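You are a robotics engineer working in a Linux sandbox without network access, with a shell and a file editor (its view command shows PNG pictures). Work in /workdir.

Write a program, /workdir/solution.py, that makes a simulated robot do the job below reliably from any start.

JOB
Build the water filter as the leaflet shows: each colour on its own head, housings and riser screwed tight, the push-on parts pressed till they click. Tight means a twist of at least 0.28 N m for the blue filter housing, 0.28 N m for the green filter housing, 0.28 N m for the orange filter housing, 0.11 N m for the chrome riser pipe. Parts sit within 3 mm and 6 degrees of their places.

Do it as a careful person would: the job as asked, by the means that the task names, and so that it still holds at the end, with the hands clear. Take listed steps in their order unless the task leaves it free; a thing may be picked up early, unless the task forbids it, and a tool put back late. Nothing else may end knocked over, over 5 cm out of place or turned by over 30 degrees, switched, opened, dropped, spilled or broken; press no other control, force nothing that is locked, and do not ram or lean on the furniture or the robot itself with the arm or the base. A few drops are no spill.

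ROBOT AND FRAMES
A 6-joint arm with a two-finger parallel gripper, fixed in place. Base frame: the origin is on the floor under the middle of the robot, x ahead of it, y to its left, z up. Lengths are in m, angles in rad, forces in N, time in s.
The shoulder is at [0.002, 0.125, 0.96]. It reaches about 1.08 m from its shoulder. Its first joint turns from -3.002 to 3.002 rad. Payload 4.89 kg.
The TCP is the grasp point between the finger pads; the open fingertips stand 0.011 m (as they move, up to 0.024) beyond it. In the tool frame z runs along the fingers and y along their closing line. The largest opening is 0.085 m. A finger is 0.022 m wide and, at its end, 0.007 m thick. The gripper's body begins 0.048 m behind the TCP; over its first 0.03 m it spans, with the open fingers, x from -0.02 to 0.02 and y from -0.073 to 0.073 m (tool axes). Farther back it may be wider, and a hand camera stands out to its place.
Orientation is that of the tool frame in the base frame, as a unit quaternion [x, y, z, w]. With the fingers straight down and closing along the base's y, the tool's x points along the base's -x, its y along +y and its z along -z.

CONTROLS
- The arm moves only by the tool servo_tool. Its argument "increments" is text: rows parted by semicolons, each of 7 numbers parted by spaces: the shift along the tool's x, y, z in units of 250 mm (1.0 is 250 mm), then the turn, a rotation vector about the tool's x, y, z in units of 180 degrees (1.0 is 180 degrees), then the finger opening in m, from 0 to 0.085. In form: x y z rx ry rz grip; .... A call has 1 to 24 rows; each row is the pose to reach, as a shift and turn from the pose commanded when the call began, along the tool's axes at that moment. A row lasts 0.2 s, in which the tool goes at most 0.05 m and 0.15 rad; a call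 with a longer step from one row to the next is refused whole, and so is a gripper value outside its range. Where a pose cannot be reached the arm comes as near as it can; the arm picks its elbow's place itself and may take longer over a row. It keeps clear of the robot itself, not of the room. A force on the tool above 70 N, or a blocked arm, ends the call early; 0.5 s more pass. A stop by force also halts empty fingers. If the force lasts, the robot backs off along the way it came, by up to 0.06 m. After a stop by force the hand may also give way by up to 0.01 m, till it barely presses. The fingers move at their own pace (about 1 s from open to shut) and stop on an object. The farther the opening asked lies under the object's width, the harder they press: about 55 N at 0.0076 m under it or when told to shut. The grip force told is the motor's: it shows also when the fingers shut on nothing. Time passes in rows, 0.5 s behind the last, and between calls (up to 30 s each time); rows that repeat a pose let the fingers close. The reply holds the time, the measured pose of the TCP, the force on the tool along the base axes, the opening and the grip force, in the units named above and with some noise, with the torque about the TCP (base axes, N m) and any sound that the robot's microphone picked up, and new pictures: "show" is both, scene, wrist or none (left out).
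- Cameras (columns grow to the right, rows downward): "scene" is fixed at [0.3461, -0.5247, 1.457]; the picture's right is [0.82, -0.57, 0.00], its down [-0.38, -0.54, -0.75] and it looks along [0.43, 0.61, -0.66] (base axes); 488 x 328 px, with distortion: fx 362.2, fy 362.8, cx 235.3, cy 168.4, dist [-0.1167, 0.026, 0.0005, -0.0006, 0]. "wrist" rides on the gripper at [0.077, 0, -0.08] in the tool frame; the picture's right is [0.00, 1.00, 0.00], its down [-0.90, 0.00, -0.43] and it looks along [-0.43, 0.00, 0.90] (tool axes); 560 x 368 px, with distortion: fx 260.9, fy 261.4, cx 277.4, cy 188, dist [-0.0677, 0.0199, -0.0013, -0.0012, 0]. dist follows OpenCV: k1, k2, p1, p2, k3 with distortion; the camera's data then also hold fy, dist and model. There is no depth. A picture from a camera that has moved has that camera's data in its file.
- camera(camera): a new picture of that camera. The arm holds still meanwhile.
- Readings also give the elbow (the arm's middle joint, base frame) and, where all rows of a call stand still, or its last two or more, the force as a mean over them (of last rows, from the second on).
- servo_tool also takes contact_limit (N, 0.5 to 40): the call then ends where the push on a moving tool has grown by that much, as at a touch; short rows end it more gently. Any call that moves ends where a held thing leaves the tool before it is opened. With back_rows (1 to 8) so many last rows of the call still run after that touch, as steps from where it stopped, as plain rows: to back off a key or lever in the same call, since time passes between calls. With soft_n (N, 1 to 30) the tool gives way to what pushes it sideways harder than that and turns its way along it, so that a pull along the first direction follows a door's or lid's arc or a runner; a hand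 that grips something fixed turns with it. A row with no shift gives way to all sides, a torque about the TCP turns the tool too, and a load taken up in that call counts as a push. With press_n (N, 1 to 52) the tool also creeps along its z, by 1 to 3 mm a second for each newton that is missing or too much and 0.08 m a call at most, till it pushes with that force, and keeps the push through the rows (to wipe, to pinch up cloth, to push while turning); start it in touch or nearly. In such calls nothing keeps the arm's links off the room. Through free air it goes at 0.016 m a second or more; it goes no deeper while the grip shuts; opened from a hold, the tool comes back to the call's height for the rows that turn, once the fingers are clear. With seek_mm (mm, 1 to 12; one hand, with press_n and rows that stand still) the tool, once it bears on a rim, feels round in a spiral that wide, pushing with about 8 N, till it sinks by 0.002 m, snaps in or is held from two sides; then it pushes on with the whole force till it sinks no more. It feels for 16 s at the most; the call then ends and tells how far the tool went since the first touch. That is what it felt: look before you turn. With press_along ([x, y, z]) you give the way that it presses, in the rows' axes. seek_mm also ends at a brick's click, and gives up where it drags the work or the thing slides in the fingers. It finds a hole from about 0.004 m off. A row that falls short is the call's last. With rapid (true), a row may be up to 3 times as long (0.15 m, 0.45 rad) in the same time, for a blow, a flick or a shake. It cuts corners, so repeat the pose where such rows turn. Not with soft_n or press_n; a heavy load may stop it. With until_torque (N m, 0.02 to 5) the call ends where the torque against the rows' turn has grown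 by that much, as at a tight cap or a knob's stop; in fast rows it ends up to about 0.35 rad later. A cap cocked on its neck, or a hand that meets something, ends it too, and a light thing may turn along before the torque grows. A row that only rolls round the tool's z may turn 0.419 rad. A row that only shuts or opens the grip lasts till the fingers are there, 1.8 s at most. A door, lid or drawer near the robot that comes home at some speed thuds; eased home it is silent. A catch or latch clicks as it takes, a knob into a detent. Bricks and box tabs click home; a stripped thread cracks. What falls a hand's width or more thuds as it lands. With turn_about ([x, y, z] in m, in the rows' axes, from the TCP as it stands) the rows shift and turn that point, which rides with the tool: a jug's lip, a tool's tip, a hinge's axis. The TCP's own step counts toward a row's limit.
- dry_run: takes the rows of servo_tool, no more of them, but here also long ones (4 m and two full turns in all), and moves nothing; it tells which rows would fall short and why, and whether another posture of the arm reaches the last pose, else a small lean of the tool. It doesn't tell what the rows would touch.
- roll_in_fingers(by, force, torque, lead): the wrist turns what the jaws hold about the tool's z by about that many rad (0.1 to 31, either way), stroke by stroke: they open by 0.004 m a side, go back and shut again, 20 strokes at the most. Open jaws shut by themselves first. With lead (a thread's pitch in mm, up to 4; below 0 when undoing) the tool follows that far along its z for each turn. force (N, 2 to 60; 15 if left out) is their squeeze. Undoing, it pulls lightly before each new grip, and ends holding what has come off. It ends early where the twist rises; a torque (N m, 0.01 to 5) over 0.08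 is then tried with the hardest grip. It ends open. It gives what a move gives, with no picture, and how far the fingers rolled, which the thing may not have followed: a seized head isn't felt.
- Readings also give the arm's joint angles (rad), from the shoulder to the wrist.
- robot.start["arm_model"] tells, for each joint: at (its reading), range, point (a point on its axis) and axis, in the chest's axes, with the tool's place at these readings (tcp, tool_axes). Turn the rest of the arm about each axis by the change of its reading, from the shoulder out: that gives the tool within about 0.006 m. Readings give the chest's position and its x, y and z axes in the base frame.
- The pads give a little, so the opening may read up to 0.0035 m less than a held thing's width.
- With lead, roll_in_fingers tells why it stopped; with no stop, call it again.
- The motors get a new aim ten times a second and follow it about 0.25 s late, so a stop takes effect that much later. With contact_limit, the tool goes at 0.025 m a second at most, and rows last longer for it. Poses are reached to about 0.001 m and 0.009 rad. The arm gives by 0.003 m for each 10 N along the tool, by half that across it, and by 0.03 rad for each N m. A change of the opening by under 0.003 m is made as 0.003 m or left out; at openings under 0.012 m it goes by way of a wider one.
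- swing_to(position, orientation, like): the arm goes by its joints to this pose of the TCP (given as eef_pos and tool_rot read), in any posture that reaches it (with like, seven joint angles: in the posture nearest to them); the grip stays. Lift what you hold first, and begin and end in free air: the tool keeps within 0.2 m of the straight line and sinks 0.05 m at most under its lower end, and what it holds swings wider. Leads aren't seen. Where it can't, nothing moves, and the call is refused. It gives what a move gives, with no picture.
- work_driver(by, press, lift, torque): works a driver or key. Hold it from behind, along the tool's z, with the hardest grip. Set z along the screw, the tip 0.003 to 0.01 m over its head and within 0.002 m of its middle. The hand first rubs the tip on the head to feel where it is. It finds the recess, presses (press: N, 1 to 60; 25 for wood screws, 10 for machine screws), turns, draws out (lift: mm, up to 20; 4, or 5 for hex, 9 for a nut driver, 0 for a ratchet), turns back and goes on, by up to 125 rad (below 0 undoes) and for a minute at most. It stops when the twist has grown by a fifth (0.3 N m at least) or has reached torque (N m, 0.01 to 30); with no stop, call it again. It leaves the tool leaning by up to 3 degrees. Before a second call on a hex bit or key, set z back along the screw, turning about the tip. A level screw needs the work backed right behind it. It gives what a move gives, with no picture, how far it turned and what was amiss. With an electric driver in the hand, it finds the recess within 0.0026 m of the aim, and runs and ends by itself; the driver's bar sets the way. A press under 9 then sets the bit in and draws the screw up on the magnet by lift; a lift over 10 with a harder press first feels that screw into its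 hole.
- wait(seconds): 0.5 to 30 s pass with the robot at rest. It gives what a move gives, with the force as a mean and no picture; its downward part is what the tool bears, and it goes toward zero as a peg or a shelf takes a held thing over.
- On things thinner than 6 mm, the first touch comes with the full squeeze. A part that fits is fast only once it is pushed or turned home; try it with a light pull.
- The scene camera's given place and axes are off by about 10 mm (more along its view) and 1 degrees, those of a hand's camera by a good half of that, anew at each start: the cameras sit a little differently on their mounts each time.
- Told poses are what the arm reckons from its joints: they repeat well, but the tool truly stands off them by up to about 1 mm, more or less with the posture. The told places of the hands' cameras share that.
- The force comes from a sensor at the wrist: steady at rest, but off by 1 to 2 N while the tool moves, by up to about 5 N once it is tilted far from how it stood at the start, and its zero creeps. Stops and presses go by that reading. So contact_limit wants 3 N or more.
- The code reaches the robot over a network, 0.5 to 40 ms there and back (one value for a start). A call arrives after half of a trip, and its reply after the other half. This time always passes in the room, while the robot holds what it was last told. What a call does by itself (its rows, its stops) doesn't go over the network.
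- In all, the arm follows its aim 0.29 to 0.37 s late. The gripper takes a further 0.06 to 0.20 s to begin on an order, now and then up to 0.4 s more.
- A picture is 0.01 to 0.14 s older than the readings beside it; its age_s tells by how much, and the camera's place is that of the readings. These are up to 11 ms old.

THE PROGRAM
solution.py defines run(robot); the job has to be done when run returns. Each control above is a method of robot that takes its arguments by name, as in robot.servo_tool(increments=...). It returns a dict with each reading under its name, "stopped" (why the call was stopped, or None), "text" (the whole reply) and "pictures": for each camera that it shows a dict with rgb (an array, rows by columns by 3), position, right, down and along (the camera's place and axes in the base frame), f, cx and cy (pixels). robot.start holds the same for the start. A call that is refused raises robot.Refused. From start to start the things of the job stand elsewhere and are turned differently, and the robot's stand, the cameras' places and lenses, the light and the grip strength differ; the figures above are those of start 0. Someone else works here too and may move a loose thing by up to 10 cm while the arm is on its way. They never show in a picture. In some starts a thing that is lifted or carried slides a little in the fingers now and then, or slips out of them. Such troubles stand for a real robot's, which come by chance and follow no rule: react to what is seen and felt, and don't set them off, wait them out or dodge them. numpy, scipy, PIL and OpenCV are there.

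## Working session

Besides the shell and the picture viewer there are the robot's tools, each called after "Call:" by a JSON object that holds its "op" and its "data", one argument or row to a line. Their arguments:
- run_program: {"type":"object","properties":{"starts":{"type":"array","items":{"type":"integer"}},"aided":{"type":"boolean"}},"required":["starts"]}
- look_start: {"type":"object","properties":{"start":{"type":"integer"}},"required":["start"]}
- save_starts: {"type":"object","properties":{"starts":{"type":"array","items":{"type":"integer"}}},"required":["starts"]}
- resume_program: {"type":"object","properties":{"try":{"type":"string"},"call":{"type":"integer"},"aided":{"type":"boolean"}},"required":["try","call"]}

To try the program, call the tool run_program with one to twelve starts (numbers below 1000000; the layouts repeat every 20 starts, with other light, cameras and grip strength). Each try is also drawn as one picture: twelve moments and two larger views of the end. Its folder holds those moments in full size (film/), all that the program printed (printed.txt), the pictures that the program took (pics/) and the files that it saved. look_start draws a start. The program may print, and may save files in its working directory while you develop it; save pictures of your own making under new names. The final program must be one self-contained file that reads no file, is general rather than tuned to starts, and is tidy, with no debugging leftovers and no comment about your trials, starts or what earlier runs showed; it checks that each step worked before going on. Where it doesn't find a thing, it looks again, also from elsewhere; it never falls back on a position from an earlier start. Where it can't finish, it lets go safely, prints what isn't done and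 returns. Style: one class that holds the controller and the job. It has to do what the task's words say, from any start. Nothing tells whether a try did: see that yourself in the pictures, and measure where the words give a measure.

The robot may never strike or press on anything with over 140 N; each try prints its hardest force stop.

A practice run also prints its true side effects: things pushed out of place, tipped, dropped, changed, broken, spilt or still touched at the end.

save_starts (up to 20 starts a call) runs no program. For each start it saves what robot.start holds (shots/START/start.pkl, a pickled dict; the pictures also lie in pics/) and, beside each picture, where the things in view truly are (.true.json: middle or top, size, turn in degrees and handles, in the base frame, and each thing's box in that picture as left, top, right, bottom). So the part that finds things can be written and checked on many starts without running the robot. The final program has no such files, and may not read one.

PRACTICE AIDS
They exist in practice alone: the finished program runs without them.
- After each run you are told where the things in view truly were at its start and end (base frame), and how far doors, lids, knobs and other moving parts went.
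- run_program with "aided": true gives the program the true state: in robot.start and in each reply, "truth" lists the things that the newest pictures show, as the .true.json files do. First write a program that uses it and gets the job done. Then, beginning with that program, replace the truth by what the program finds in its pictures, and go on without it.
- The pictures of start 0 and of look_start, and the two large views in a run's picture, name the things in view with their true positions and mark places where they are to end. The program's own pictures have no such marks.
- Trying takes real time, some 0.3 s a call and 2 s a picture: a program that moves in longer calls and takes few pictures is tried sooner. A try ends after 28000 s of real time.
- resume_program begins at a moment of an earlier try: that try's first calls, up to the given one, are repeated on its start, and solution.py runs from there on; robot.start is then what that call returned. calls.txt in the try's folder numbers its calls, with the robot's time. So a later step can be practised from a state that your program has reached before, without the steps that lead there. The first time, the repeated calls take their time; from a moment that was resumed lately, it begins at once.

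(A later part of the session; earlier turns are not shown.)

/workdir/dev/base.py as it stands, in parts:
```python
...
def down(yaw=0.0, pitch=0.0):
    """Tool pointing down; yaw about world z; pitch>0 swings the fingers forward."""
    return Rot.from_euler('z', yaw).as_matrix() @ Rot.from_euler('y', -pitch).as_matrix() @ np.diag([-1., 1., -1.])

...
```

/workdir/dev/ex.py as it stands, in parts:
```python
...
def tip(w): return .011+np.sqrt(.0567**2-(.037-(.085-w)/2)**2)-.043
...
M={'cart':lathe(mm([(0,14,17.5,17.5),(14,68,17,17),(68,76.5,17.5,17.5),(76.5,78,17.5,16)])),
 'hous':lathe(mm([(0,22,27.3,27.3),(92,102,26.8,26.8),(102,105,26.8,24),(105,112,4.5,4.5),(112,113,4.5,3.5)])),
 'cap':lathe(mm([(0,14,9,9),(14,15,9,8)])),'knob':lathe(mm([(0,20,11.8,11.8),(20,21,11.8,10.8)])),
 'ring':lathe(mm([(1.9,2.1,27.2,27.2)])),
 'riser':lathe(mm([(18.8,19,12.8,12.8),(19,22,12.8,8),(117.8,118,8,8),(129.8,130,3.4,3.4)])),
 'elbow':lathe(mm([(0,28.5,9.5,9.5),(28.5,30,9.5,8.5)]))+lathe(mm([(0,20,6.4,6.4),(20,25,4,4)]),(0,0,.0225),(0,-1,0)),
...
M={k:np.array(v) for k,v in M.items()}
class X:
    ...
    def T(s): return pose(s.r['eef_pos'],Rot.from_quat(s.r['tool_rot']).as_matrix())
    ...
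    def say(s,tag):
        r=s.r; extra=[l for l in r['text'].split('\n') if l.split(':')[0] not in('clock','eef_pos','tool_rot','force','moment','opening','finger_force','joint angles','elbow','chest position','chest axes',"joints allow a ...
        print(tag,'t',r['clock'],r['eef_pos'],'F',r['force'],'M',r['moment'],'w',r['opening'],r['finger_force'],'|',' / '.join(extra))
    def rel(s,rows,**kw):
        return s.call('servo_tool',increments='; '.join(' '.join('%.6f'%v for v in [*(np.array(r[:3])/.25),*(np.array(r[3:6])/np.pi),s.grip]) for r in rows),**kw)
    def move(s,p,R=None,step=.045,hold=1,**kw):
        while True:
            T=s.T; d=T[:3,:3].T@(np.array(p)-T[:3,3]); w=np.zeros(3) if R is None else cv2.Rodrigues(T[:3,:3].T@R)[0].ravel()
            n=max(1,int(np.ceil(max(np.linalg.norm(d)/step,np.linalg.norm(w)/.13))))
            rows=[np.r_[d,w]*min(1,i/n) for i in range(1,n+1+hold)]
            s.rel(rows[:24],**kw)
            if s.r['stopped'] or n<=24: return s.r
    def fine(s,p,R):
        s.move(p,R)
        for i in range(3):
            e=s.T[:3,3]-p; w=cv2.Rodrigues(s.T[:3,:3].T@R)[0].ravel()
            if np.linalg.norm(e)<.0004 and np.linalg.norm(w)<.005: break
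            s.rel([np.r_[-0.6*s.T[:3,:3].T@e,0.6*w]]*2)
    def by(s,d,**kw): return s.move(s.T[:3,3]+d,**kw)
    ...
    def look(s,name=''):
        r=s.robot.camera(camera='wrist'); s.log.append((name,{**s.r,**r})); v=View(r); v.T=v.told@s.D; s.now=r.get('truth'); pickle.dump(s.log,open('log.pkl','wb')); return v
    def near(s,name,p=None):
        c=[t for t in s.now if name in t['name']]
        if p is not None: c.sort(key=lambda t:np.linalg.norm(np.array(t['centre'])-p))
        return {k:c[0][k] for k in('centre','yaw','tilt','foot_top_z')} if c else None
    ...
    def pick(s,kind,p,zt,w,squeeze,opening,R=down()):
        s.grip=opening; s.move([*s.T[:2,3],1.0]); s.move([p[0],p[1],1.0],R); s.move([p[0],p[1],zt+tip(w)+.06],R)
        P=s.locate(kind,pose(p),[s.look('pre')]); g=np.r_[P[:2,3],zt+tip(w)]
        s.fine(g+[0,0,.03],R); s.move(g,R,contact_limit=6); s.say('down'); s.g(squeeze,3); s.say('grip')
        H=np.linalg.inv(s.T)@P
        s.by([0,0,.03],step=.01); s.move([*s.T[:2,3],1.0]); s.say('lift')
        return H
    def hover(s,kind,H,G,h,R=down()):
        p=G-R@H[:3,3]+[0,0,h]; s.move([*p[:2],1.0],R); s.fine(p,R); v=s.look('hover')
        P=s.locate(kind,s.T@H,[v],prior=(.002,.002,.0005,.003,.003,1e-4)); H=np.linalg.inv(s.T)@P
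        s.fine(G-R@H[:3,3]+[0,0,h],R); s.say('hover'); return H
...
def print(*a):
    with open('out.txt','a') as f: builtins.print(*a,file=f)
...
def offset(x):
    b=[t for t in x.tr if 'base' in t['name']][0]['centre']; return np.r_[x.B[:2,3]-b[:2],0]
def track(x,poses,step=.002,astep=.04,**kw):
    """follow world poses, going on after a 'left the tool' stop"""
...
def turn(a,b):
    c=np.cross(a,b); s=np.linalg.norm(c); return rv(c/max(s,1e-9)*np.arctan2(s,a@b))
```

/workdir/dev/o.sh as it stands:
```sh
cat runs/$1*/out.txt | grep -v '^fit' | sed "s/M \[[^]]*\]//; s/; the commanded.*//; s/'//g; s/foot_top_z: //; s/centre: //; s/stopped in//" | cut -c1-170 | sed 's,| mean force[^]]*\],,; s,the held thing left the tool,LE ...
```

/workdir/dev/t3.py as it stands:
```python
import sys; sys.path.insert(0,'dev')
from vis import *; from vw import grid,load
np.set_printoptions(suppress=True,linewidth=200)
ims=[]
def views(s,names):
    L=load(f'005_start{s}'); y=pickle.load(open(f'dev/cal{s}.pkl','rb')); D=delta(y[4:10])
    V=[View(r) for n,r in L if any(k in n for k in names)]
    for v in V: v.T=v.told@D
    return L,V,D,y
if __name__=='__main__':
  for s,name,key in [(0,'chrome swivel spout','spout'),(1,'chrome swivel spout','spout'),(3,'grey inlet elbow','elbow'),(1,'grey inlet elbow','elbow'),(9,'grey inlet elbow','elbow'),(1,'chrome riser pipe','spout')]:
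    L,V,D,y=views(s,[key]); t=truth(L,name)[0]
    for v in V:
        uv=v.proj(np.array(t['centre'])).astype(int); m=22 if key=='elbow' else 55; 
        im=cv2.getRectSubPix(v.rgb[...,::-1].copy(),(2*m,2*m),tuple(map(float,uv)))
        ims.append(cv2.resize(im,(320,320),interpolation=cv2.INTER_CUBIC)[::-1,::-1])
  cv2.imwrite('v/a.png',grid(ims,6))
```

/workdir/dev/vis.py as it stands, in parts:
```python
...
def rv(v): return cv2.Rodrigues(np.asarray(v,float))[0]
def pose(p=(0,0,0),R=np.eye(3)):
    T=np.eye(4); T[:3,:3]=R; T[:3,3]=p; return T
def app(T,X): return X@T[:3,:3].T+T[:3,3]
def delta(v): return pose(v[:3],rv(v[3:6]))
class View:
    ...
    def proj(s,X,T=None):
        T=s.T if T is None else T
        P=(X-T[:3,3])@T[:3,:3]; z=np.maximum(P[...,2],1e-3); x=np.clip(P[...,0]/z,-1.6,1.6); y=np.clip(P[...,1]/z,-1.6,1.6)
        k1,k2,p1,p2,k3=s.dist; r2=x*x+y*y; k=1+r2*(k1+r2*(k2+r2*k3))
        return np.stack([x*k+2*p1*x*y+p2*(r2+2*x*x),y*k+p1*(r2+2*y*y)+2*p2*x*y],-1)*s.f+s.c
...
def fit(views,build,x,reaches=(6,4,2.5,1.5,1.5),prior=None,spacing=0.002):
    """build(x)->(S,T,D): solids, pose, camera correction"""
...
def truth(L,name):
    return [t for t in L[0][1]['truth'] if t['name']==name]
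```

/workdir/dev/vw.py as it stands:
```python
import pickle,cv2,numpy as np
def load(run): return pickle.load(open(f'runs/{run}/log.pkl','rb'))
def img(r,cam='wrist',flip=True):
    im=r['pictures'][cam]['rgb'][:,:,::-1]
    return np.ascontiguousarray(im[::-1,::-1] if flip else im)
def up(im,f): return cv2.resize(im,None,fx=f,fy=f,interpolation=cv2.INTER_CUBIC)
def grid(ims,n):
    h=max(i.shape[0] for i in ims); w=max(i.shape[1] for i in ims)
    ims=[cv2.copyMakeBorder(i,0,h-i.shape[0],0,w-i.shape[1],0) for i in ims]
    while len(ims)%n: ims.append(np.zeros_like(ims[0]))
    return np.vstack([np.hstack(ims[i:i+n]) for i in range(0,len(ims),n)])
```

```bash
cd /workdir; cut -c1-520 runs/021_start1/out.txt; cat runs/021_start1/printed.txt | tail
```

```text
rolled t 415.6 [0.6752, 0.018, 0.8782] F [0.6, -0.2, 0.4] M [0.05, 0.1, 0.01] w 0.0245 0.2 | mean force: [0.52, -0.1, 0.25] / fingers rolled: 6.667 / strokes: 5 / stopped: the twist at the wrist rose to the torque asked for
       [0.6754 0.0191 0.827 ] (0, -85.0) {'centre': [0.68, 0.15, 0.759], 'yaw': -90.0, 'tilt': 0, 'foot_top_z': [0.73, 0.789]}
['stopped', 'text', 'clock', 'eef_pos', 'tool_rot', 'force', 'mean force', 'moment', 'opening', 'finger_force', 'joint angles', 'elbow', 'chest position', 'chest axes', 'fingers rolled', 'strokes', 'truth', 'pictures']
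fit hous [-0.429   0.1005  0.0742 -0.0016  0.0001 -0.    ] 0.23 0.61
down t 429.4 [0.7031, 0.4123, 0.8456] F [0.4, -0.2, 0.7] M [0.03, 0.07, -0.01] w 0.0804 0.1 | stopped in row 2: the force on the tool changed by as much as was asked; the commanded pose now lies on the row's line, as far along as the tool got
grip t 431.4 [0.7031, 0.4122, 0.8459] F [0.5, -0.1, 0.7] M [0.0, 0.08, -0.01] w 0.0529 43.9 | mean force: [0.48, -0.16, 0.63]
lift t 434.5 [0.7029, 0.412, 1.0007] F [0.7, -0.3, -0.6] M [0.06, 0.09, -0.01] w 0.0529 45.0 | 
hover t 442.0 [0.6951, 0.1608, 0.9765] F [0.3, -0.1, 0.0] M [0.03, 0.04, 0.02] w 0.0529 45.0 | 
       [0.6954 0.1621 0.924 ] (1, -81.0) {'centre': [0.68, 0.15, 0.759], 'yaw': -90.0, 'tilt': 0, 'foot_top_z': [0.73, 0.789]}
fit hous [ 0.5169  0.7704  0.7538 -4.5579 -0.0517 -0.    ] 0.29 0.61
down t 450.3 [0.6934, 0.1594, 0.8917] F [0.8, 0.1, 0.3] M [0.01, 0.14, 0.01] w 0.0529 44.5 | 
       [0.6934 0.1601 0.839 ] (1, -81.0) {'centre': [0.68, 0.15, 0.759], 'yaw': -90.0, 'tilt': 0, 'foot_top_z': [0.73, 0.789]}
    [ 0.1  0.1 18.8] [-0.2 -0.2  0.2]  
    [ 0.3 -0.  17.3] [-0.2 -0.1  0. ]  
    [ 0.4 -0.  16.9] [-0.2 -0.2 -0.2]  
    [ 0.3 -0.2 15.6] [-0.2  0.1  0.1]  
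    [ 0.6  0.4 14.4] [ 0.  -0.4 -0.1]  
    [ 0.7  0.4 14. ] [ 0.  -0.1  0. ]  
    [ 0.5 -0.  12.7] [0.2 0.  0. ]  
    [ 0.3 -0.1 11.6] [-0.1 -0.2 -0.1]  
    [ 0.3 -0.1 11.2] [-0.2 -0.1 -0.1]  
    [ 0.6  0.2 10.2] [-0.6 -1.   1.1]  
    [ 0.6  0.2 10.2] [-0.6 -0.5  3.7]  
    [ 0.6  0.2 10.2] [-1.1 -0.6  5.6]  
    [ 0.7  0.2 10.2] [-1.6 -0.8  7.7]  
    [ 0.7  0.2 10.2] [-2.1 -0.7  9.8]  
    [ 0.7  0.2 10.2] [-2.6 -0.7 12. ]  
    [ 0.7  0.2 10.1] [-3.1 -1.  14. ]  
on t 471.3 [0.695, 0.1594, 0.881] F [-2.5, -1.0, 13.8] M [0.21, 0.18, 0.02] w 0.0529 44.5 | mean force: [-2.49, -0.8, 13.9]
       [0.6954 0.1601 0.828 ] (0, -82.0) {'centre': [0.68, 0.15, 0.759], 'yaw': -90.0, 'tilt': 0, 'foot_top_z': [0.73, 0.789]}
rolled t 515.0 [0.6957, 0.1597, 0.8777] F [0.5, -0.1, 0.4] M [0.0, 0.1, 0.0] w 0.0656 0.1 | mean force: [0.81, -0.25, -0.75] / fingers rolled: 12.008 / strokes: 5
       [0.6954 0.1601 0.823 ] (0, -49.0) {'centre': [0.68, 0.15, 0.759], 'yaw': -90.0, 'tilt': 0, 'foot_top_z': [0.73, 0.789]}
rolled t 539.2 [0.6957, 0.1597, 0.8783] F [0.3, 0.0, 0.2] M [0.02, 0.06, 0.0] w 0.0665 0.0 | mean force: [0.2, 0.28, 0.25] / fingers rolled: 0.663 / strokes: 2 / stopped: the twist at the wrist rose to the torque asked for
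       [0.6944 0.1611 0.822 ] (0, -90.0) {'centre': [0.679, 0.151, 0.759], 'yaw': -90.0, 'tilt': 0, 'foot_top_z': [0.73, 0.789]}
```

```bash
cd /workdir
cat dev/t5.py | head -60; python3 -c "
import pickle,numpy as np
np.set_printoptions(suppress=True,precision=3)
s=pickle.load(open('shots/1/start.pkl','rb')); m=s['arm_model']
for k in m: print(k,np.array(m[k]) if not isinstance(m[k],str) else m[k])
"; tail -1 runs/021_start1/calls.txt
```

```text
import sys; sys.path.insert(0,'dev')
from t3 import *
def cart(g):
    r,h,a,b,rm=g
    return np.array(lathe([(0,a,r,r),(a,b,rm,rm),(b,h-.0015,r,r),(h-.0015,h,r,r-.0015)]))
def hous(g):
    r,a,b,c,d,r2,r3,rp,h=g
    return np.array(lathe([(0,a,r,r),(b,c,r2,r2),(c,d,r2,r3),(d,h-.001,rp,rp),(h-.001,h,rp,rp-.001)]))
def cap(g):
    r,h=g
    return np.array(lathe([(0,h-.001,r,r),(h-.001,h,r,r-.001)]))
def ring(g):
    r,ri,h=g
    return np.array(lathe([(h,h+.0002,r,r),(h+.001,h+.0012,ri,ri)]))
def riser(g):
    r,a,b,r2,c,rp,h=g
    return np.array(lathe([(a-.0002,a,r,r),(a,b,r,r2),(c-.0002,c,r2,r2),(h-.0002,h,rp,rp)]))
for s,name,keys,mk,g,hc in [(s,'mineral cartridge',['hous','sedi'],cart,[17.5,78,11,67,17],.039) for s in(1,3)]+[(s,'green filter housing',['hous','sedi'],hous,[27,20,90,101,104,27,24,4,113],.0565) for s in(1,3,2)]+[(s,'red vent cap',['fit','elbow'],cap,[9,15],.0075) for s in(3,9)]+[(0,'knob',['fit','elbow','spout'],cap,[12,22],.011),(4,'knob',['fit','elbow','spout'],cap,[12,22],.011)]+[(s,'black sealing ring',['fit'],ring,[27,23,2],.002) for s in(1,9)]+[(s,'chrome riser pipe',['fit','spout'],riser,[13,18,21,8.5,120,4,130],.065) for s in(1,9,3)]:
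    L,V,D,y=views(s,keys); t=truth(L,name)[0] if name!='knob' else {'centre':{0:[.868,-.18,.747],4:[.665,-.338,.747]}[s]}
    T0=pose(np.array(t['centre'])-[0,0,hc]); g=np.array(g)/1000
    x,m,fr=fit(V,lambda x:(mk(x[2:]),T0@pose([x[0],x[1],0]),D),np.r_[0,0,g],prior=[.003]*2+[.003]*len(g),reaches=(4,3,3,2,2,1.5),spacing=.0015)
    print(s,name,np.round(x*1000,1),'%.2f %.2f'%(m,fr))
    im=draw(V[-1 if mk in(cart,hous) else 1],mk(x[2:]),T0@pose([x[0],x[1],0]),f=6,m=8); k=450/max(im.shape); ims.append(cv2.resize(im,None,fx=k,fy=k,interpolation=cv2.INTER_AREA))
cv2.imwrite('v/a.png',grid(ims,5))
# tray orthophotos
o=[]
for s,key,k,c,yaw in [(2,'fit',1,(.692,-.055),-90),(1,'hous',1,(.64,.48),-81)]:
    L,V,D,y=views(s,[key])
    for v,z in ((V[0],.744),(V[1],.744)):
        g=np.mgrid[-.15:.15:.0005,-.15:.15:.0005]; X=app(pose([*c,z],rv([0,0,np.radians(yaw)])),np.stack([g[1],-g[0],0*g[0]],-1))
        im=cv2.remap(v.rgb[...,::-1].copy(),v.proj(X).astype(np.float32),None,cv2.INTER_CUBIC)
        for i in range(0,600,40): im[i,::6]=255; im[::6,i+20]=255
        o.append(im)
cv2.imwrite('v/b.png',grid(o,2))
at [0.072 0.041 0.    1.884 1.925 1.571 0.072]
range [[-2.967  2.967]
 [-1.658  1.955]
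 [ 0.     0.   ]
 [ 0.035  2.862]
 [-1.152  4.765]
 [-2.967  2.967]
 [-3.054  3.054]]
point [[0.06  0.    0.   ]
 [0.05  0.138 0.   ]
 [0.05  0.138 0.   ]
 [0.077 0.008 0.425]
 [0.444 0.035 0.288]
 [0.435 0.161 0.288]
 [0.534 0.168 0.189]]
axis [[ 0.     0.     1.   ]
 [-0.071  0.997  0.   ]
 [ 0.     0.     0.   ]
 [-0.071  0.997  0.   ]
 [ 0.071 -0.997  0.   ]
 [-0.997 -0.071  0.   ]
 [ 0.     0.    -1.   ]]
slides [False False False False False False False]
tcp [0.534 0.168 0.046]
tool_axes [[-1.     0.001  0.   ]
 [ 0.001  1.     0.   ]
 [ 0.     0.    -1.   ]]
355 539.2 s camera
```

View /workdir/runs/021_start1/film.png

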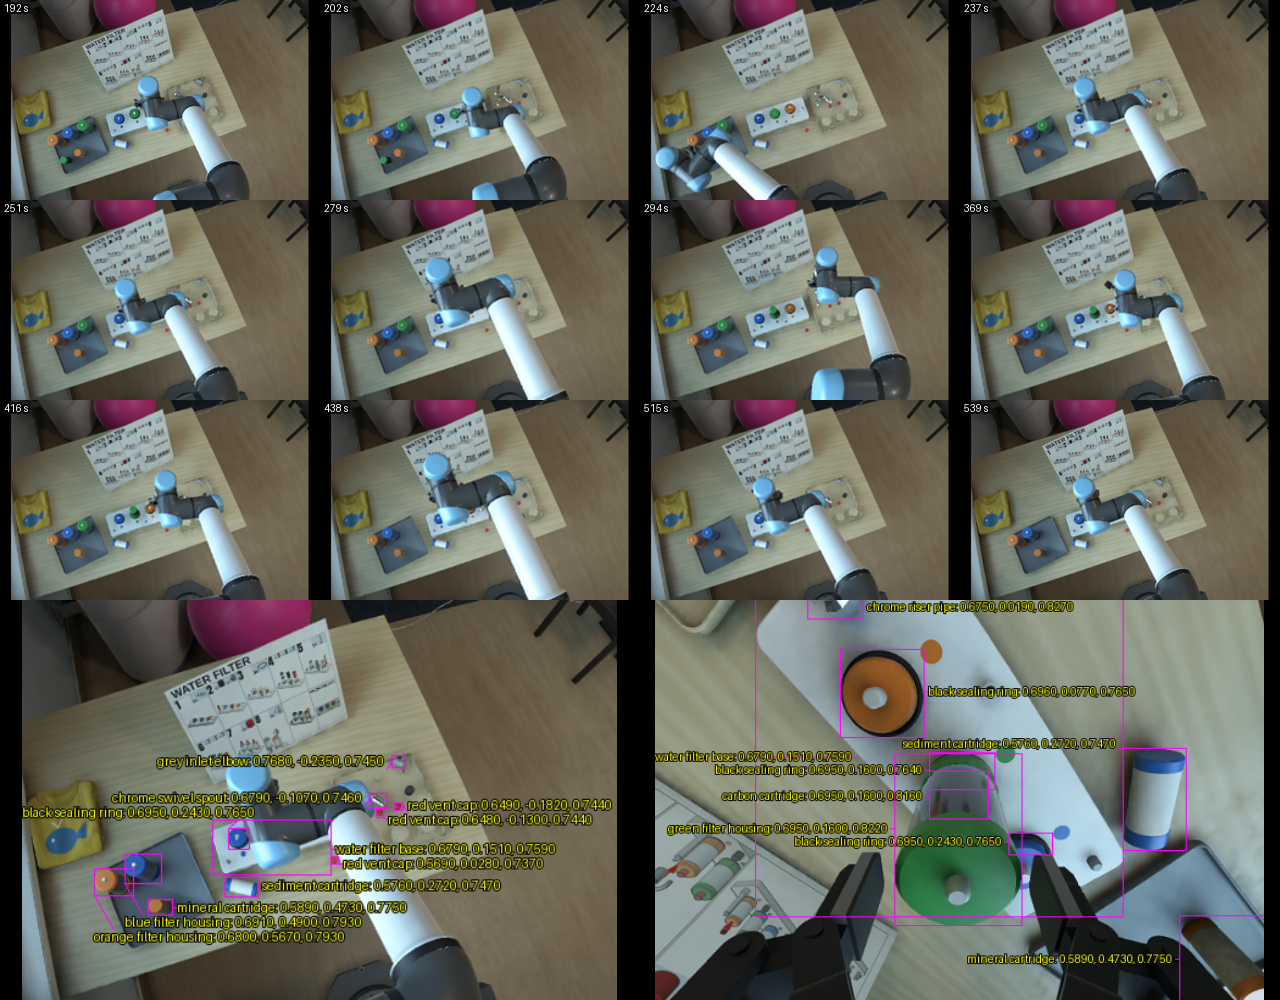

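```bash
cd /workdir; sed -n 1,45p dev/t4.py; sed -n 1,14p dev/t3.py
```

```text
import sys; sys.path.insert(0,'dev')
from t3 import *
def spout(g):
    r,h,rt,z1,y1,z2,y2,z3,y3,b=g
    pts=np.array([[0,0,h],[0,0,z1-b],[0,-0.3*b,z1-0.3*b],[0,-b,z1],[0,-y1,z2],[0,-y2+0.002,z2-0.004],[0,-y2,z2-0.011],[0,-y3,z3]])
    return np.array(lathe([(0,h-.002,r,r),(h-.002,h,r,r-.002)])+tube(pts,rt))
def elbow(g):
    r,h,za,r1,l1,r2,l2=g
    return np.array(lathe([(0,h-.0015,r,r),(h-.0015,h,r,r-.001)])+lathe([(0,l1,r1,r1),(l1,l2,r2,r2)],(0,0,za),(0,-1,0)))
GS=np.array([12.5,36,4.5,67,45,66,55,42,55,10])/1000; GE=np.array([9.5,30,22,6,20,4,24.5])/1000
for s,name,key,mk,g,c in [(1,'chrome swivel spout','spout',spout,GS,(0,-.0235,.036)),(9,'chrome swivel spout','spout',spout,GS,(0,-.0235,.036)),(6,'chrome swivel spout','spout',spout,GS,(0,-.0235,.036)),(3,'chrome swivel spout','spout',spout,GS,(0,-.0235,.036)),(1,'grey inlet elbow','elbow',elbow,GE,(0,-.0075,.015)),(9,'grey inlet elbow','elbow',elbow,GE,(0,-.0075,.015)),(0,'grey inlet elbow','elbow',elbow,GE,(0,-.0075,.015)),(2,'grey inlet elbow','elbow',elbow,GE,(0,-.0075,.015))]:
    L,V,D,y=views(s,['spout','elbow']); t=truth(L,name)[0]
    V=V[:3] if key=='spout' else V[3:]
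    best=[]
    for k in range(4):
        for sg in (1,-1):
            R=rv([0,0,np.radians(t['yaw']+90*k)])@rv([0,np.pi/2,0])@rv([0,0,(0 if sg>0 else np.pi)])
            T0=pose(np.array(t['centre'])-R@c,R)
            x,m,fr=fit(V,lambda x:(mk(g),T0@delta(x),D),np.zeros(6),prior=[.003]*3+[.05,.05,.3]); best.append((fr,k,sg,T0@delta(x)))
    fr,k,sg,T0=max(best,key=lambda b:b[0])
    x,m,fr=fit(V,lambda x:(mk(x[6:]),T0@delta(x),D),np.r_[np.zeros(6),g],prior=[.003]*3+[.05,.05,.3]+[.002]*len(g),reaches=(4,3,3,2,2,1.5),spacing=.001)
    T=T0@delta(x)
    print(s,key,k,sg,np.round(x[6:]*1000,1),'%.2f %.2f'%(m,fr),np.round(1000*(app(T,np.array(c))-t['centre']),1),np.round(np.degrees(np.arcsin(T[2,1:3])),1),np.round(T[2,3],4))
    ims.append(draw(V[0],mk(x[6:]),T,f=4 if key=='spout' else 9,m=5))
cv2.imwrite('v/a.png',grid(ims,4))
import sys; sys.path.insert(0,'dev')
from vis import *; from vw import grid,load
np.set_printoptions(suppress=True,linewidth=200)
ims=[]
def views(s,names):
    L=load(f'005_start{s}'); y=pickle.load(open(f'dev/cal{s}.pkl','rb')); D=delta(y[4:10])
    V=[View(r) for n,r in L if any(k in n for k in names)]
    for v in V: v.T=v.told@D
    return L,V,D,y
if __name__=='__main__':
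  for s,name,key in [(0,'chrome swivel spout','spout'),(1,'chrome swivel spout','spout'),(3,'grey inlet elbow','elbow'),(1,'grey inlet elbow','elbow'),(9,'grey inlet elbow','elbow'),(1,'chrome riser pipe','spout')]:
    L,V,D,y=views(s,[key]); t=truth(L,name)[0]
    for v in V:
        uv=v.proj(np.array(t['centre'])).astype(int); m=22 if key=='elbow' else 55; 
```

```bash
cd /workdir; cat >> dev/ex.py <<'E'
def lying(x,start,name,kind,c):
    L=pickle.load(open(f'/workdir/runs/005_start{start}/log.pkl','rb')); V=[View(r) for n,r in L if kind in n][:3]; t=truth(L,name)[0]; best=[]
    for k in range(4):
        for sg in (1,-1):
            R=rv([0,0,np.radians(t['yaw']+90*k)])@rv([0,np.pi/2,0])@rv([0,0,(0 if sg>0 else np.pi)])
            T0=pose(np.array(t['centre'])+offset(x)-R@c,R)
            y,m,fr=fit(V,lambda y:(M[kind],T0@delta(y),x.D),np.zeros(6),prior=[.003]*3+[.05,.05,.3]); best.append((fr,T0@delta(y)))
    return max(best,key=lambda b:b[0])[1]
def split(R):
    L=turn(-Z,R[:,2]); Y=L.T@R; return np.arctan2(-Y[1,0],-Y[0,0]),cv2.Rodrigues(L)[0].ravel()
def go(x,T,**kw):
    y0,l0=split(x.T[:3,:3]); y1,l1=split(T[:3,:3]); p0=x.T[:3,3]
    az=lambda p:np.arctan2(p[1],p[0]-.06)-.2
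    wrap=lambda a,c:(a-c+np.pi)%(2*np.pi)-np.pi+c
    y0=wrap(y0,az(p0)); y1=wrap(y1,az(T[:3,3])); n=int(max(abs(y1-y0),np.linalg.norm(l1-l0))/.5)+1
    track(x,[pose(p0+(T[:3,3]-p0)*s,rv(l0+(l1-l0)*s)@down(y0+(y1-y0)*s)) for s in np.arange(1,n+1)/n],step=.045,astep=.13,**kw)
E
cat > solution.py <<'E'
import sys; sys.path.insert(0,'/workdir/dev')
from ex import *
def run(robot):
    x=X(robot,1); off=offset(x); x.r=robot.wait(seconds=.5); x.B[:2,3]+=[-.0005,.0005]
    def st(tag,p,name='ring'): x.say(tag); v=x.look(tag); t=x.near(name,p); print('      ',t and np.array(t['centre'])+off,t and (t['tilt'],t['yaw']),x.near('base')); return v
    def press(n,G,name,**kw):
        x.rel([np.zeros(6)]*6,press_n=n,press_along=list(x.T[:3,:3].T@-Z),**kw); st('press %d'%n,G,name); return 'heard' in x.r['text']
    x.grip=.07; x.by(.08*Z); go(x,pose([*x.T[:2,3],1.0],down()))
    p=np.array([.649,-.182,.736])+off
    H=x.pick('cap',p,.736+.003,.018,0.0,.035)
    G=np.array([.695,.160,.822-.0565+.105])+off
    H=x.hover('cap',H,G+[.002,.001,0],.014); x.by(-.013*Z,contact_limit=4); st('touch',G,'cap')
    press(12,G,'cap',seek_mm=4) or press(25,G,'cap') or press(40,G,'cap')
    x.g(.035,2); x.by(.06*Z); st('left',G,'cap')
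    for name,kind,c,s,ymid,w,seat,h in (('chrome swivel spout','spout',(0,-.0235,.036),.022,0,.025,(.132,-.004,.118),.012),('grey inlet elbow','elbow',(0,-.0075,.015),.0225,-.00775,.0345,(-.133,-.034,0),.0105)):
        P=lying(x,1,name,kind,c); print(P)
        u=P[:3,0]*np.sign(P[2,0]); a=P[:3,2]; th=np.radians(45)
        z=-(np.cos(th)*u+np.sin(th)*a); ex=np.sin(th)*u-np.cos(th)*a; R=np.c_[ex,np.cross(z,ex),z]
        corner=app(P,np.array([0,ymid,s])); corner[2]=.736+.002+abs(R[2,1])*(w/2+.012)
        g=corner+.011*ex-tip(w)*z
        x.grip=w+.016; go(x,pose([*x.T[:2,3],1.02],x.T[:3,:3])); go(x,pose([*(g-.05*z)[:2],1.02],R)); go(x,pose(g-.05*z,R)); st('pre',g,kind)
        x.fine(g-.02*z,R); x.move(g,R,contact_limit=6); x.say('down'); x.g(0,3); st('grip',g,kind); H=np.linalg.inv(x.T)@P
        x.by(.03*Z,step=.01); go(x,pose([*x.T[:2,3],1.02],R)); st('lift',g,kind)
        G=x.B@pose(seat); T=G@np.linalg.inv(H); print(T)
        go(x,pose([*T[:2,3],1.02],T[:3,:3])); x.say('over'); go(x,pose(T[:3,3]+(h+.03)*Z,T[:3,:3]),contact_limit=8); x.fine(T[:3,3]+(h+.005)*Z,T[:3,:3]); st('hover',g,kind); x.robot.camera(camera='scene')
        x.by(-(h+.004)*Z,contact_limit=4); st('touch',g,kind); print('left',(x.T@H)[:3,3]-G[:3,3])
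        press(12,g,kind,seek_mm=4) or press(25,g,kind) or press(40,g,kind); print('left',(x.T@H)[:3,3]-G[:3,3])
        x.g(w+.016,2); x.by(-.05*x.T[:3,2]); st('left',g,kind)
E
```

```text
(no output)
```

Call:
{"op": "resume_program", "data": {
  "try": "021_start1",
  "call": 355,
  "aided": true
}}

```text
start 1: the program ran to its end; ended at 702 s after 96 calls; force stops 0; side effects: wf housing green is still touched; picture: runs/022_start1/film.png
truly, at the start (base frame, m): water filter base middle [0.68, 0.15, 0.759], turned -90.0 degrees; black sealing ring middle [0.575, -0.083, 0.75], turned -89.0 degrees; black sealing ring middle [0.576, -0.159, 0.75], turned -89.0 degrees; black sealing ring middle [0.577, -0.235, 0.75], turned -89.0 degrees; sediment cartridge middle [0.576, 0.272, 0.747], turned -121.0 degrees; blue filter housing middle [0.692, 0.489, 0.793], turned -81.0 degrees; red vent cap middle [0.569, 0.028, 0.737], turned -151.0 degrees; carbon cartridge middle [0.577, 0.548, 0.775], turned -81.0 degrees; green filter housing middle [0.704, 0.411, 0.793], turned -81.0 degrees; red vent cap middle [0.648, -0.13, 0.744], turned -89.0 degrees; mineral cartridge middle [0.589, 0.473, 0.775], turned -81.0 degrees; orange filter housing middle [0.68, 0.567, 0.793], turned -81.0 degrees; red vent cap middle [0.648, -0.182, 0.744], turned -89.0 degrees; chrome riser pipe middle [0.735, -0.087, 0.801], turned -89.0 degrees; chrome swivel spout middle [0.679, -0.107, 0.745], turned 126.0 degrees; grey inlet elbow middle [0.768, -0.235, 0.745], turned -44.0 degrees
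truly, at the end (base frame, m): water filter base middle [0.681, 0.12, 0.759], turned -92.0 degrees; black sealing ring middle [0.699, 0.212, 0.765], turned -95.0 degrees; black sealing ring middle [0.697, 0.129, 0.764], turned -93.0 degrees; sediment cartridge middle [0.576, 0.272, 0.747], turned -121.0 degrees; blue filter housing middle [0.691, 0.49, 0.793], turned -81.0 degrees; green filter housing middle [0.697, 0.129, 0.822], turned -91.0 degrees; red vent cap middle [0.648, -0.13, 0.744], turned -89.0 degrees; mineral cartridge middle [0.589, 0.473, 0.775], turned -81.0 degrees; orange filter housing middle [0.68, 0.567, 0.793], turned -81.0 degrees; red vent cap middle [0.697, 0.129, 0.879], turned -91.0 degrees; grey inlet elbow middle [0.644, 0.258, 0.778], turned -118.0 degrees; black flow knob middle [0.679, -0.227, 0.747], turned 149.0 degrees; grey housing tray middle [0.64, 0.481, 0.737], turned -81.0 degrees; beige fittings tray middle [0.657, -0.158, 0.741], turned -89.0 degrees; water filter leaflet middle [0.998, 0.077, 0.863], turned -80.0 degrees
```

```bash
cd /workdir; cut -c1-420 runs/022_start1/out.txt | sed "s/{'centre.*//; s/M \[[^]]*\]//; s/; the commanded.*//"; cat runs/022_start1/printed.txt | tail
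```

```text
fit cap [-0.3274  0.6297 -0.1341  0.     -0.0002  0.    ] 0.32 0.75
down t 555.9 [0.6485, -0.1793, 0.7645] F [0.4, 0.3, 0.7]  w 0.0352 0.0 | 
grip t 557.8 [0.6485, -0.1793, 0.7646] F [0.3, 0.0, 0.8]  w 0.018 45.7 | mean force: [0.26, 0.13, 0.75]
lift t 561.3 [0.6483, -0.1791, 1.0006] F [0.5, -0.3, 0.1]  w 0.018 46.5 | 
fit cap [-0.0496  1.9793 -0.3675  0.0599  0.0316  0.    ] 0.43 0.53
hover t 572.3 [0.6965, 0.1611, 0.9137] F [0.5, -0.1, 0.4]  w 0.018 46.0 | 
touch t 573.7 [0.6959, 0.1608, 0.9038] F [0.1, -0.5, 0.2]  w 0.018 46.1 | stopped in row 2: the force on the tool changed by as much as was asked
       [0.6954 0.1621 0.884 ] (0, -89.0) 
press 12 t 579.4 [0.6942, 0.1595, 0.9001] F [2.1, -0.1, 0.7]  w 0.018 45.9 | mean force: [-0.86, -1.18, 7.38] / the tool went since the first touch: [-0.0015, -0.0006, 0.0001] / stopped in row 6: it sank and bears again, or is held from two sides
       [0.6944 0.1611 0.88  ] (1, -89.0) 
press 25 t 581.2 [0.6947, 0.1594, 0.8988] F [-1.7, -1.0, 25.7]  w 0.018 46.4 | mean force: [-0.5, -0.24, 19.81] / heard: snap
       [0.6944 0.1611 0.879 ] (1, -89.0) 
left t 584.8 [0.6935, 0.1588, 0.9469] F [0.8, 0.2, 0.1]  w 0.0348 0.1 | 
       [0.6944 0.1611 0.879 ] (0, -89.0) 
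[[-0.0563  0.5971  0.8002  0.6632]
 [ 0.1296 -0.7903  0.5988 -0.1463]
 [ 0.99    0.1374 -0.0329  0.7491]
 [ 0.      0.      0.      1.    ]]
pre t 590.8 [0.713, -0.0986, 0.7988] F [0.2, -1.0, -0.2]  w 0.0408 0.2 | 
       [ 0.6784 -0.1059  0.746 ] (90, 126.0) 
down t 596.7 [0.6868, -0.1233, 0.7655] F [0.3, -0.4, 0.1]  w 0.0408 0.0 | 
grip t 598.5 [0.6868, -0.1232, 0.7656] F [0.1, -0.1, 0.4]  w 0.0248 45.6 | mean force: [0.21, -0.33, 0.24]
       [ 0.6774 -0.1029  0.745 ] (90, 126.0) 
lift t 602.0 [0.6871, -0.1234, 1.0207] F [0.4, -0.7, -0.8]  w 0.0248 46.0 | 
       [ 0.6774 -0.1029  1.    ] (90, 124.0) 
[[ 0.004  -1.      0.0036  0.6734]
 [-0.7058 -0.0002  0.7084  0.0016]
 [-0.7084 -0.0054 -0.7058  0.912 ]
 [ 0.      0.      0.      1.    ]]
over t 605.9 [0.6739, 0.0019, 1.0196] F [0.4, 0.0, 1.2]  w 0.0248 46.1 | 
hover t 611.5 [0.6734, 0.0016, 0.9287] F [-0.3, 0.5, 1.5]  w 0.0248 45.5 | 
       [0.6494 0.0201 0.934 ] (2, -90.0) 
touch t 612.8 [0.6745, 0.0009, 0.9217] F [-0.2, 0.0, 0.6]  w 0.0248 45.2 | stopped in row 2: the force on the tool changed by as much as was asked
       [0.6504 0.0201 0.927 ] (1, -90.0) 
left [ 0.0011 -0.0008  0.0097]
press 12 t 631.1 [0.6733, 0.0011, 0.912] F [3.8, -12.6, 5.0]  w 0.0248 45.8 | mean force: [1.68, 0.13, 8.41] / the tool went since the first touch: [-0.001, 0.0007, -0.0006]
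       [0.6504 0.0231 0.917 ] (1, -95.0) 
press 25 t 633.0 [0.6738, 0.0006, 0.9107] F [2.7, -10.3, 21.9]  w 0.0248 45.8 | mean force: [2.35, -10.68, 20.06] / heard: snap
       [0.6514 0.0221 0.916 ] (0, -95.0) 
left [ 0.0021  0.0003 -0.0004]
left t 636.5 [0.6692, -0.0301, 0.9363] F [0.4, 0.6, 1.7]  w 0.0411 0.0 | 
       [0.6514 0.0211 0.916 ] (0, -95.0) 
[[ 0.1079 -0.7292 -0.6757  0.7717]
 [-0.0912  0.6695 -0.7372 -0.2171]
 [ 0.99    0.1411  0.0057  0.7458]
 [ 0.      0.      0.      1.    ]]
pre t 647.9 [0.7384, -0.2767, 0.8014] F [0.5, 0.5, 2.1]  w 0.0503 0.0 | 
       [ 0.7674 -0.2339  0.745 ] (90, -44.0) 
down t 651.7 [0.757, -0.2513, 0.7705] F [0.6, 1.2, 3.0]  w 0.0503 0.0 | stopped in row 2: the force on the tool changed by as much as was asked
grip t 653.5 [0.7566, -0.2517, 0.7707] F [-0.7, 1.4, 4.8]  w 0.0284 46.0 | mean force: [-0.54, 1.2, 4.23]
       [ 0.7684 -0.2349  0.745 ] (91, -45.0) 
lift t 657.0 [0.7572, -0.2521, 1.0202] F [0.5, 0.2, 1.4]  w 0.0284 46.0 | 
       [ 0.7684 -0.2349  0.994 ] (91, -44.0) 
[[ 0.0067 -0.9999 -0.0096  0.636 ]
 [-0.7095 -0.0115  0.7046  0.2583]
 [-0.7047  0.0021 -0.7095  0.7977]
 [ 0.      0.      0.      1.    ]]
over t 665.0 [0.6352, 0.2576, 1.0191] F [0.4, -0.2, 1.8]  w 0.0284 45.7 | 
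hover t 677.4 [0.6359, 0.2582, 0.8125] F [0.1, 0.1, 1.5]  w 0.0284 46.1 | 
       [0.6334 0.2851 0.793 ] (2, -91.0) 
touch t 678.7 [0.6367, 0.258, 0.8059] F [-0.2, 0.1, 1.5]  w 0.0284 45.8 | stopped in row 2: the force on the tool changed by as much as was asked
       [0.6344 0.2851 0.786 ] (3, -90.0) 
left [ 0.0011 -0.0002  0.0084]
press 12 t 693.6 [0.6323, 0.2535, 0.7934] F [-0.3, 0.0, 1.6]  w 0.0 33.4 | mean force: [0.11, -0.5, 7.98] / the tool went since the first touch: [-0.0049, -0.0041, -0.005] / stopped in row 6: the held thing left the tool
       [0.6484 0.2911 0.778 ] (7, 142.0) 
press 25 t 695.5 [0.6325, 0.2521, 0.7863] F [-6.4, -0.7, 24.0]  w 0.0 33.2 | mean force: [-4.11, -1.09, 15.51]
       [0.6464 0.2921 0.778 ] (2, 154.0) 
press 40 t 697.4 [0.6325, 0.2519, 0.7862] F [-10.2, 0.1, 39.5]  w 0.0 36.0 | mean force: [-9.65, -0.2, 37.49]
       [0.6464 0.2921 0.778 ] (3, 154.0) 
left [-0.0016 -0.0055 -0.0103]
left t 701.7 [0.6284, 0.2217, 0.8036] F [-2.2, 9.5, -4.5]  w 0.05 0.1 | 
       [0.6434 0.2591 0.778 ] (0, -118.0) 
```

```bash
cd /workdir; python3 - <<'E'
import sys; sys.path.insert(0,'dev')
from vw import *
L=load('022_start1'); print([(i,n) for i,(n,r) in enumerate(L)])
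ims=[img(L[i][1]) for i in (6,7,9,14,15,17)]
cv2.imwrite('v/a.png',grid(ims,3))
import glob
f=sorted(glob.glob('runs/022_start1/pics/*scene.png')); print(f)
cv2.imwrite('v/b.png',grid([up(cv2.imread(x),1.6) for x in f[-2:]],2))
E
```

```text
[(0, 'pre'), (1, 'hover'), (2, 'touch'), (3, 'press 12'), (4, 'press 25'), (5, 'left'), (6, 'pre'), (7, 'grip'), (8, 'lift'), (9, 'hover'), (10, 'touch'), (11, 'press 12'), (12, 'press 25'), (13, 'left'), (14, 'pre'), (15, 'grip'), (16, 'lift'), (17, 'hover'), (18, 'touch'), (19, 'press 12'), (20, 'press 25'), (21, 'press 40'), (22, 'left')]
['runs/022_start1/pics/460_scene.png', 'runs/022_start1/pics/492_scene.png']
```

View /workdir/v/a.png

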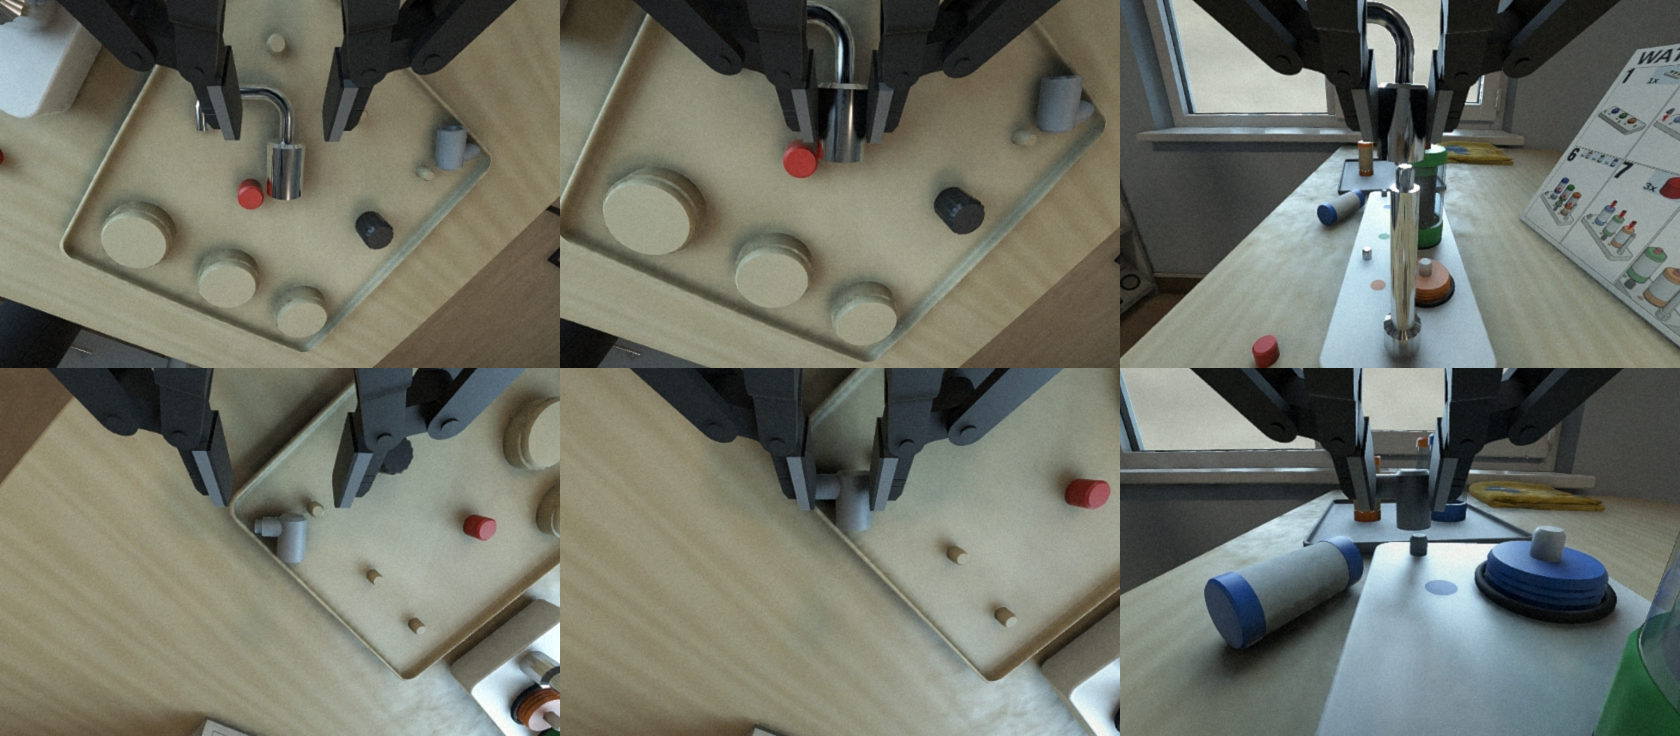

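View /workdir/v/b.png

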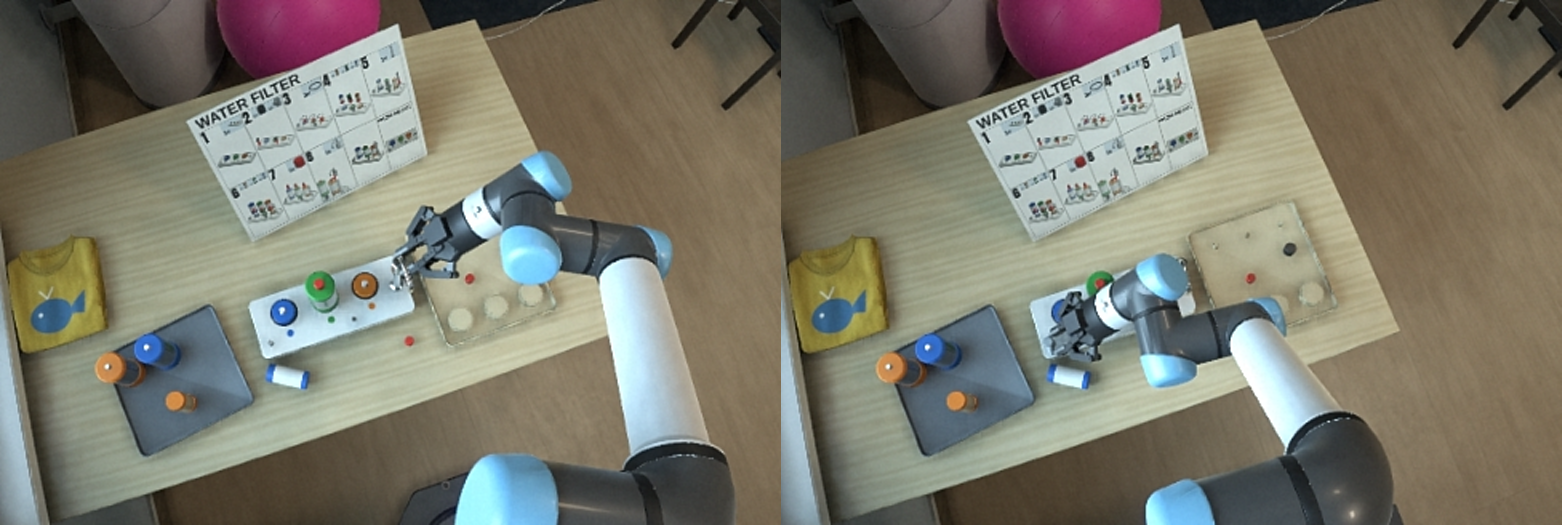

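```bash
cd /workdir; python3 - <<'E'
import sys; sys.path.insert(0,'dev')
from vw import *; from vis import *
import glob
ims=[]
for run,p in (('022_start1',(.679,-.227,.75)),('005_start0',(.868,-.18,.75)),('005_start4',(.665,-.338,.75))):
    L=load(run); c=[]
    for n,r in L:
        v=View(r); v.T=v.told@delta(pickle.load(open(f'dev/cal{run[-1]}.pkl','rb'))[4:10]); uv=v.proj(np.array(p)); d=np.linalg.norm(v.T[:3,3]-p)
        if 30<uv[0]<530 and 30<uv[1]<300: c.append((d,uv.astype(int),v))
    for d,uv,v in sorted(c,key=lambda a:a[0])[:2]:
        im=v.rgb[uv[1]-30:uv[1]+30,uv[0]-30:uv[0]+30,::-1]; ims.append(up((255*(im/255)**.6).astype(np.uint8),4))
L=load('022_start1'); print(L[-1][1]['truth'][-5:])
cv2.imwrite('v/a.png',grid(ims,6))
print(glob.glob('v/*'))
E
```

```text
[{'name': 'grey inlet elbow', 'centre': [0.644, 0.258, 0.778], 'size': [0.019, 0.034, 0.03], 'yaw': -118.0, 'tilt': 0, 'foot_top_z': [0.763, 0.793]}, {'name': 'black flow knob', 'centre': [0.679, -0.227, 0.747], 'size': [0.024, 0.024, 0.022], 'yaw': 149.0, 'tilt': 0, 'foot_top_z': [0.736, 0.758]}, {'name': 'grey housing tray', 'centre': [0.64, 0.481, 0.737], 'size': [0.24, 0.22, 0.014], 'yaw': -81.0, 'tilt': 0, 'foot_top_z': [0.73, 0.744]}, {'name': 'beige fittings tray', 'centre': [0.657, -0.158, 0.741], 'size': [0.24, 0.25, 0.023], 'yaw': -89.0, 'tilt': 0, 'foot_top_z': [0.73, 0.753]}, {'name': 'water filter leaflet', 'centre': [0.998, 0.077, 0.863], 'size': [0.42, 0.193, 0.265], 'yaw': -80.0, 'tilt': 0, 'foot_top_z': [0.73, 0.995]}]
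['v/l1.png', 'v/g3.png', 'v/s0_wrist.png', 'v/l2.png', 'v/a.png', 'v/g0.png', 'v/g4.png', 'v/c.png', 'v/l0.png', 'v/s0_scene.png', 'v/g2.png', 'v/g1.png', 'v/b.png']
```

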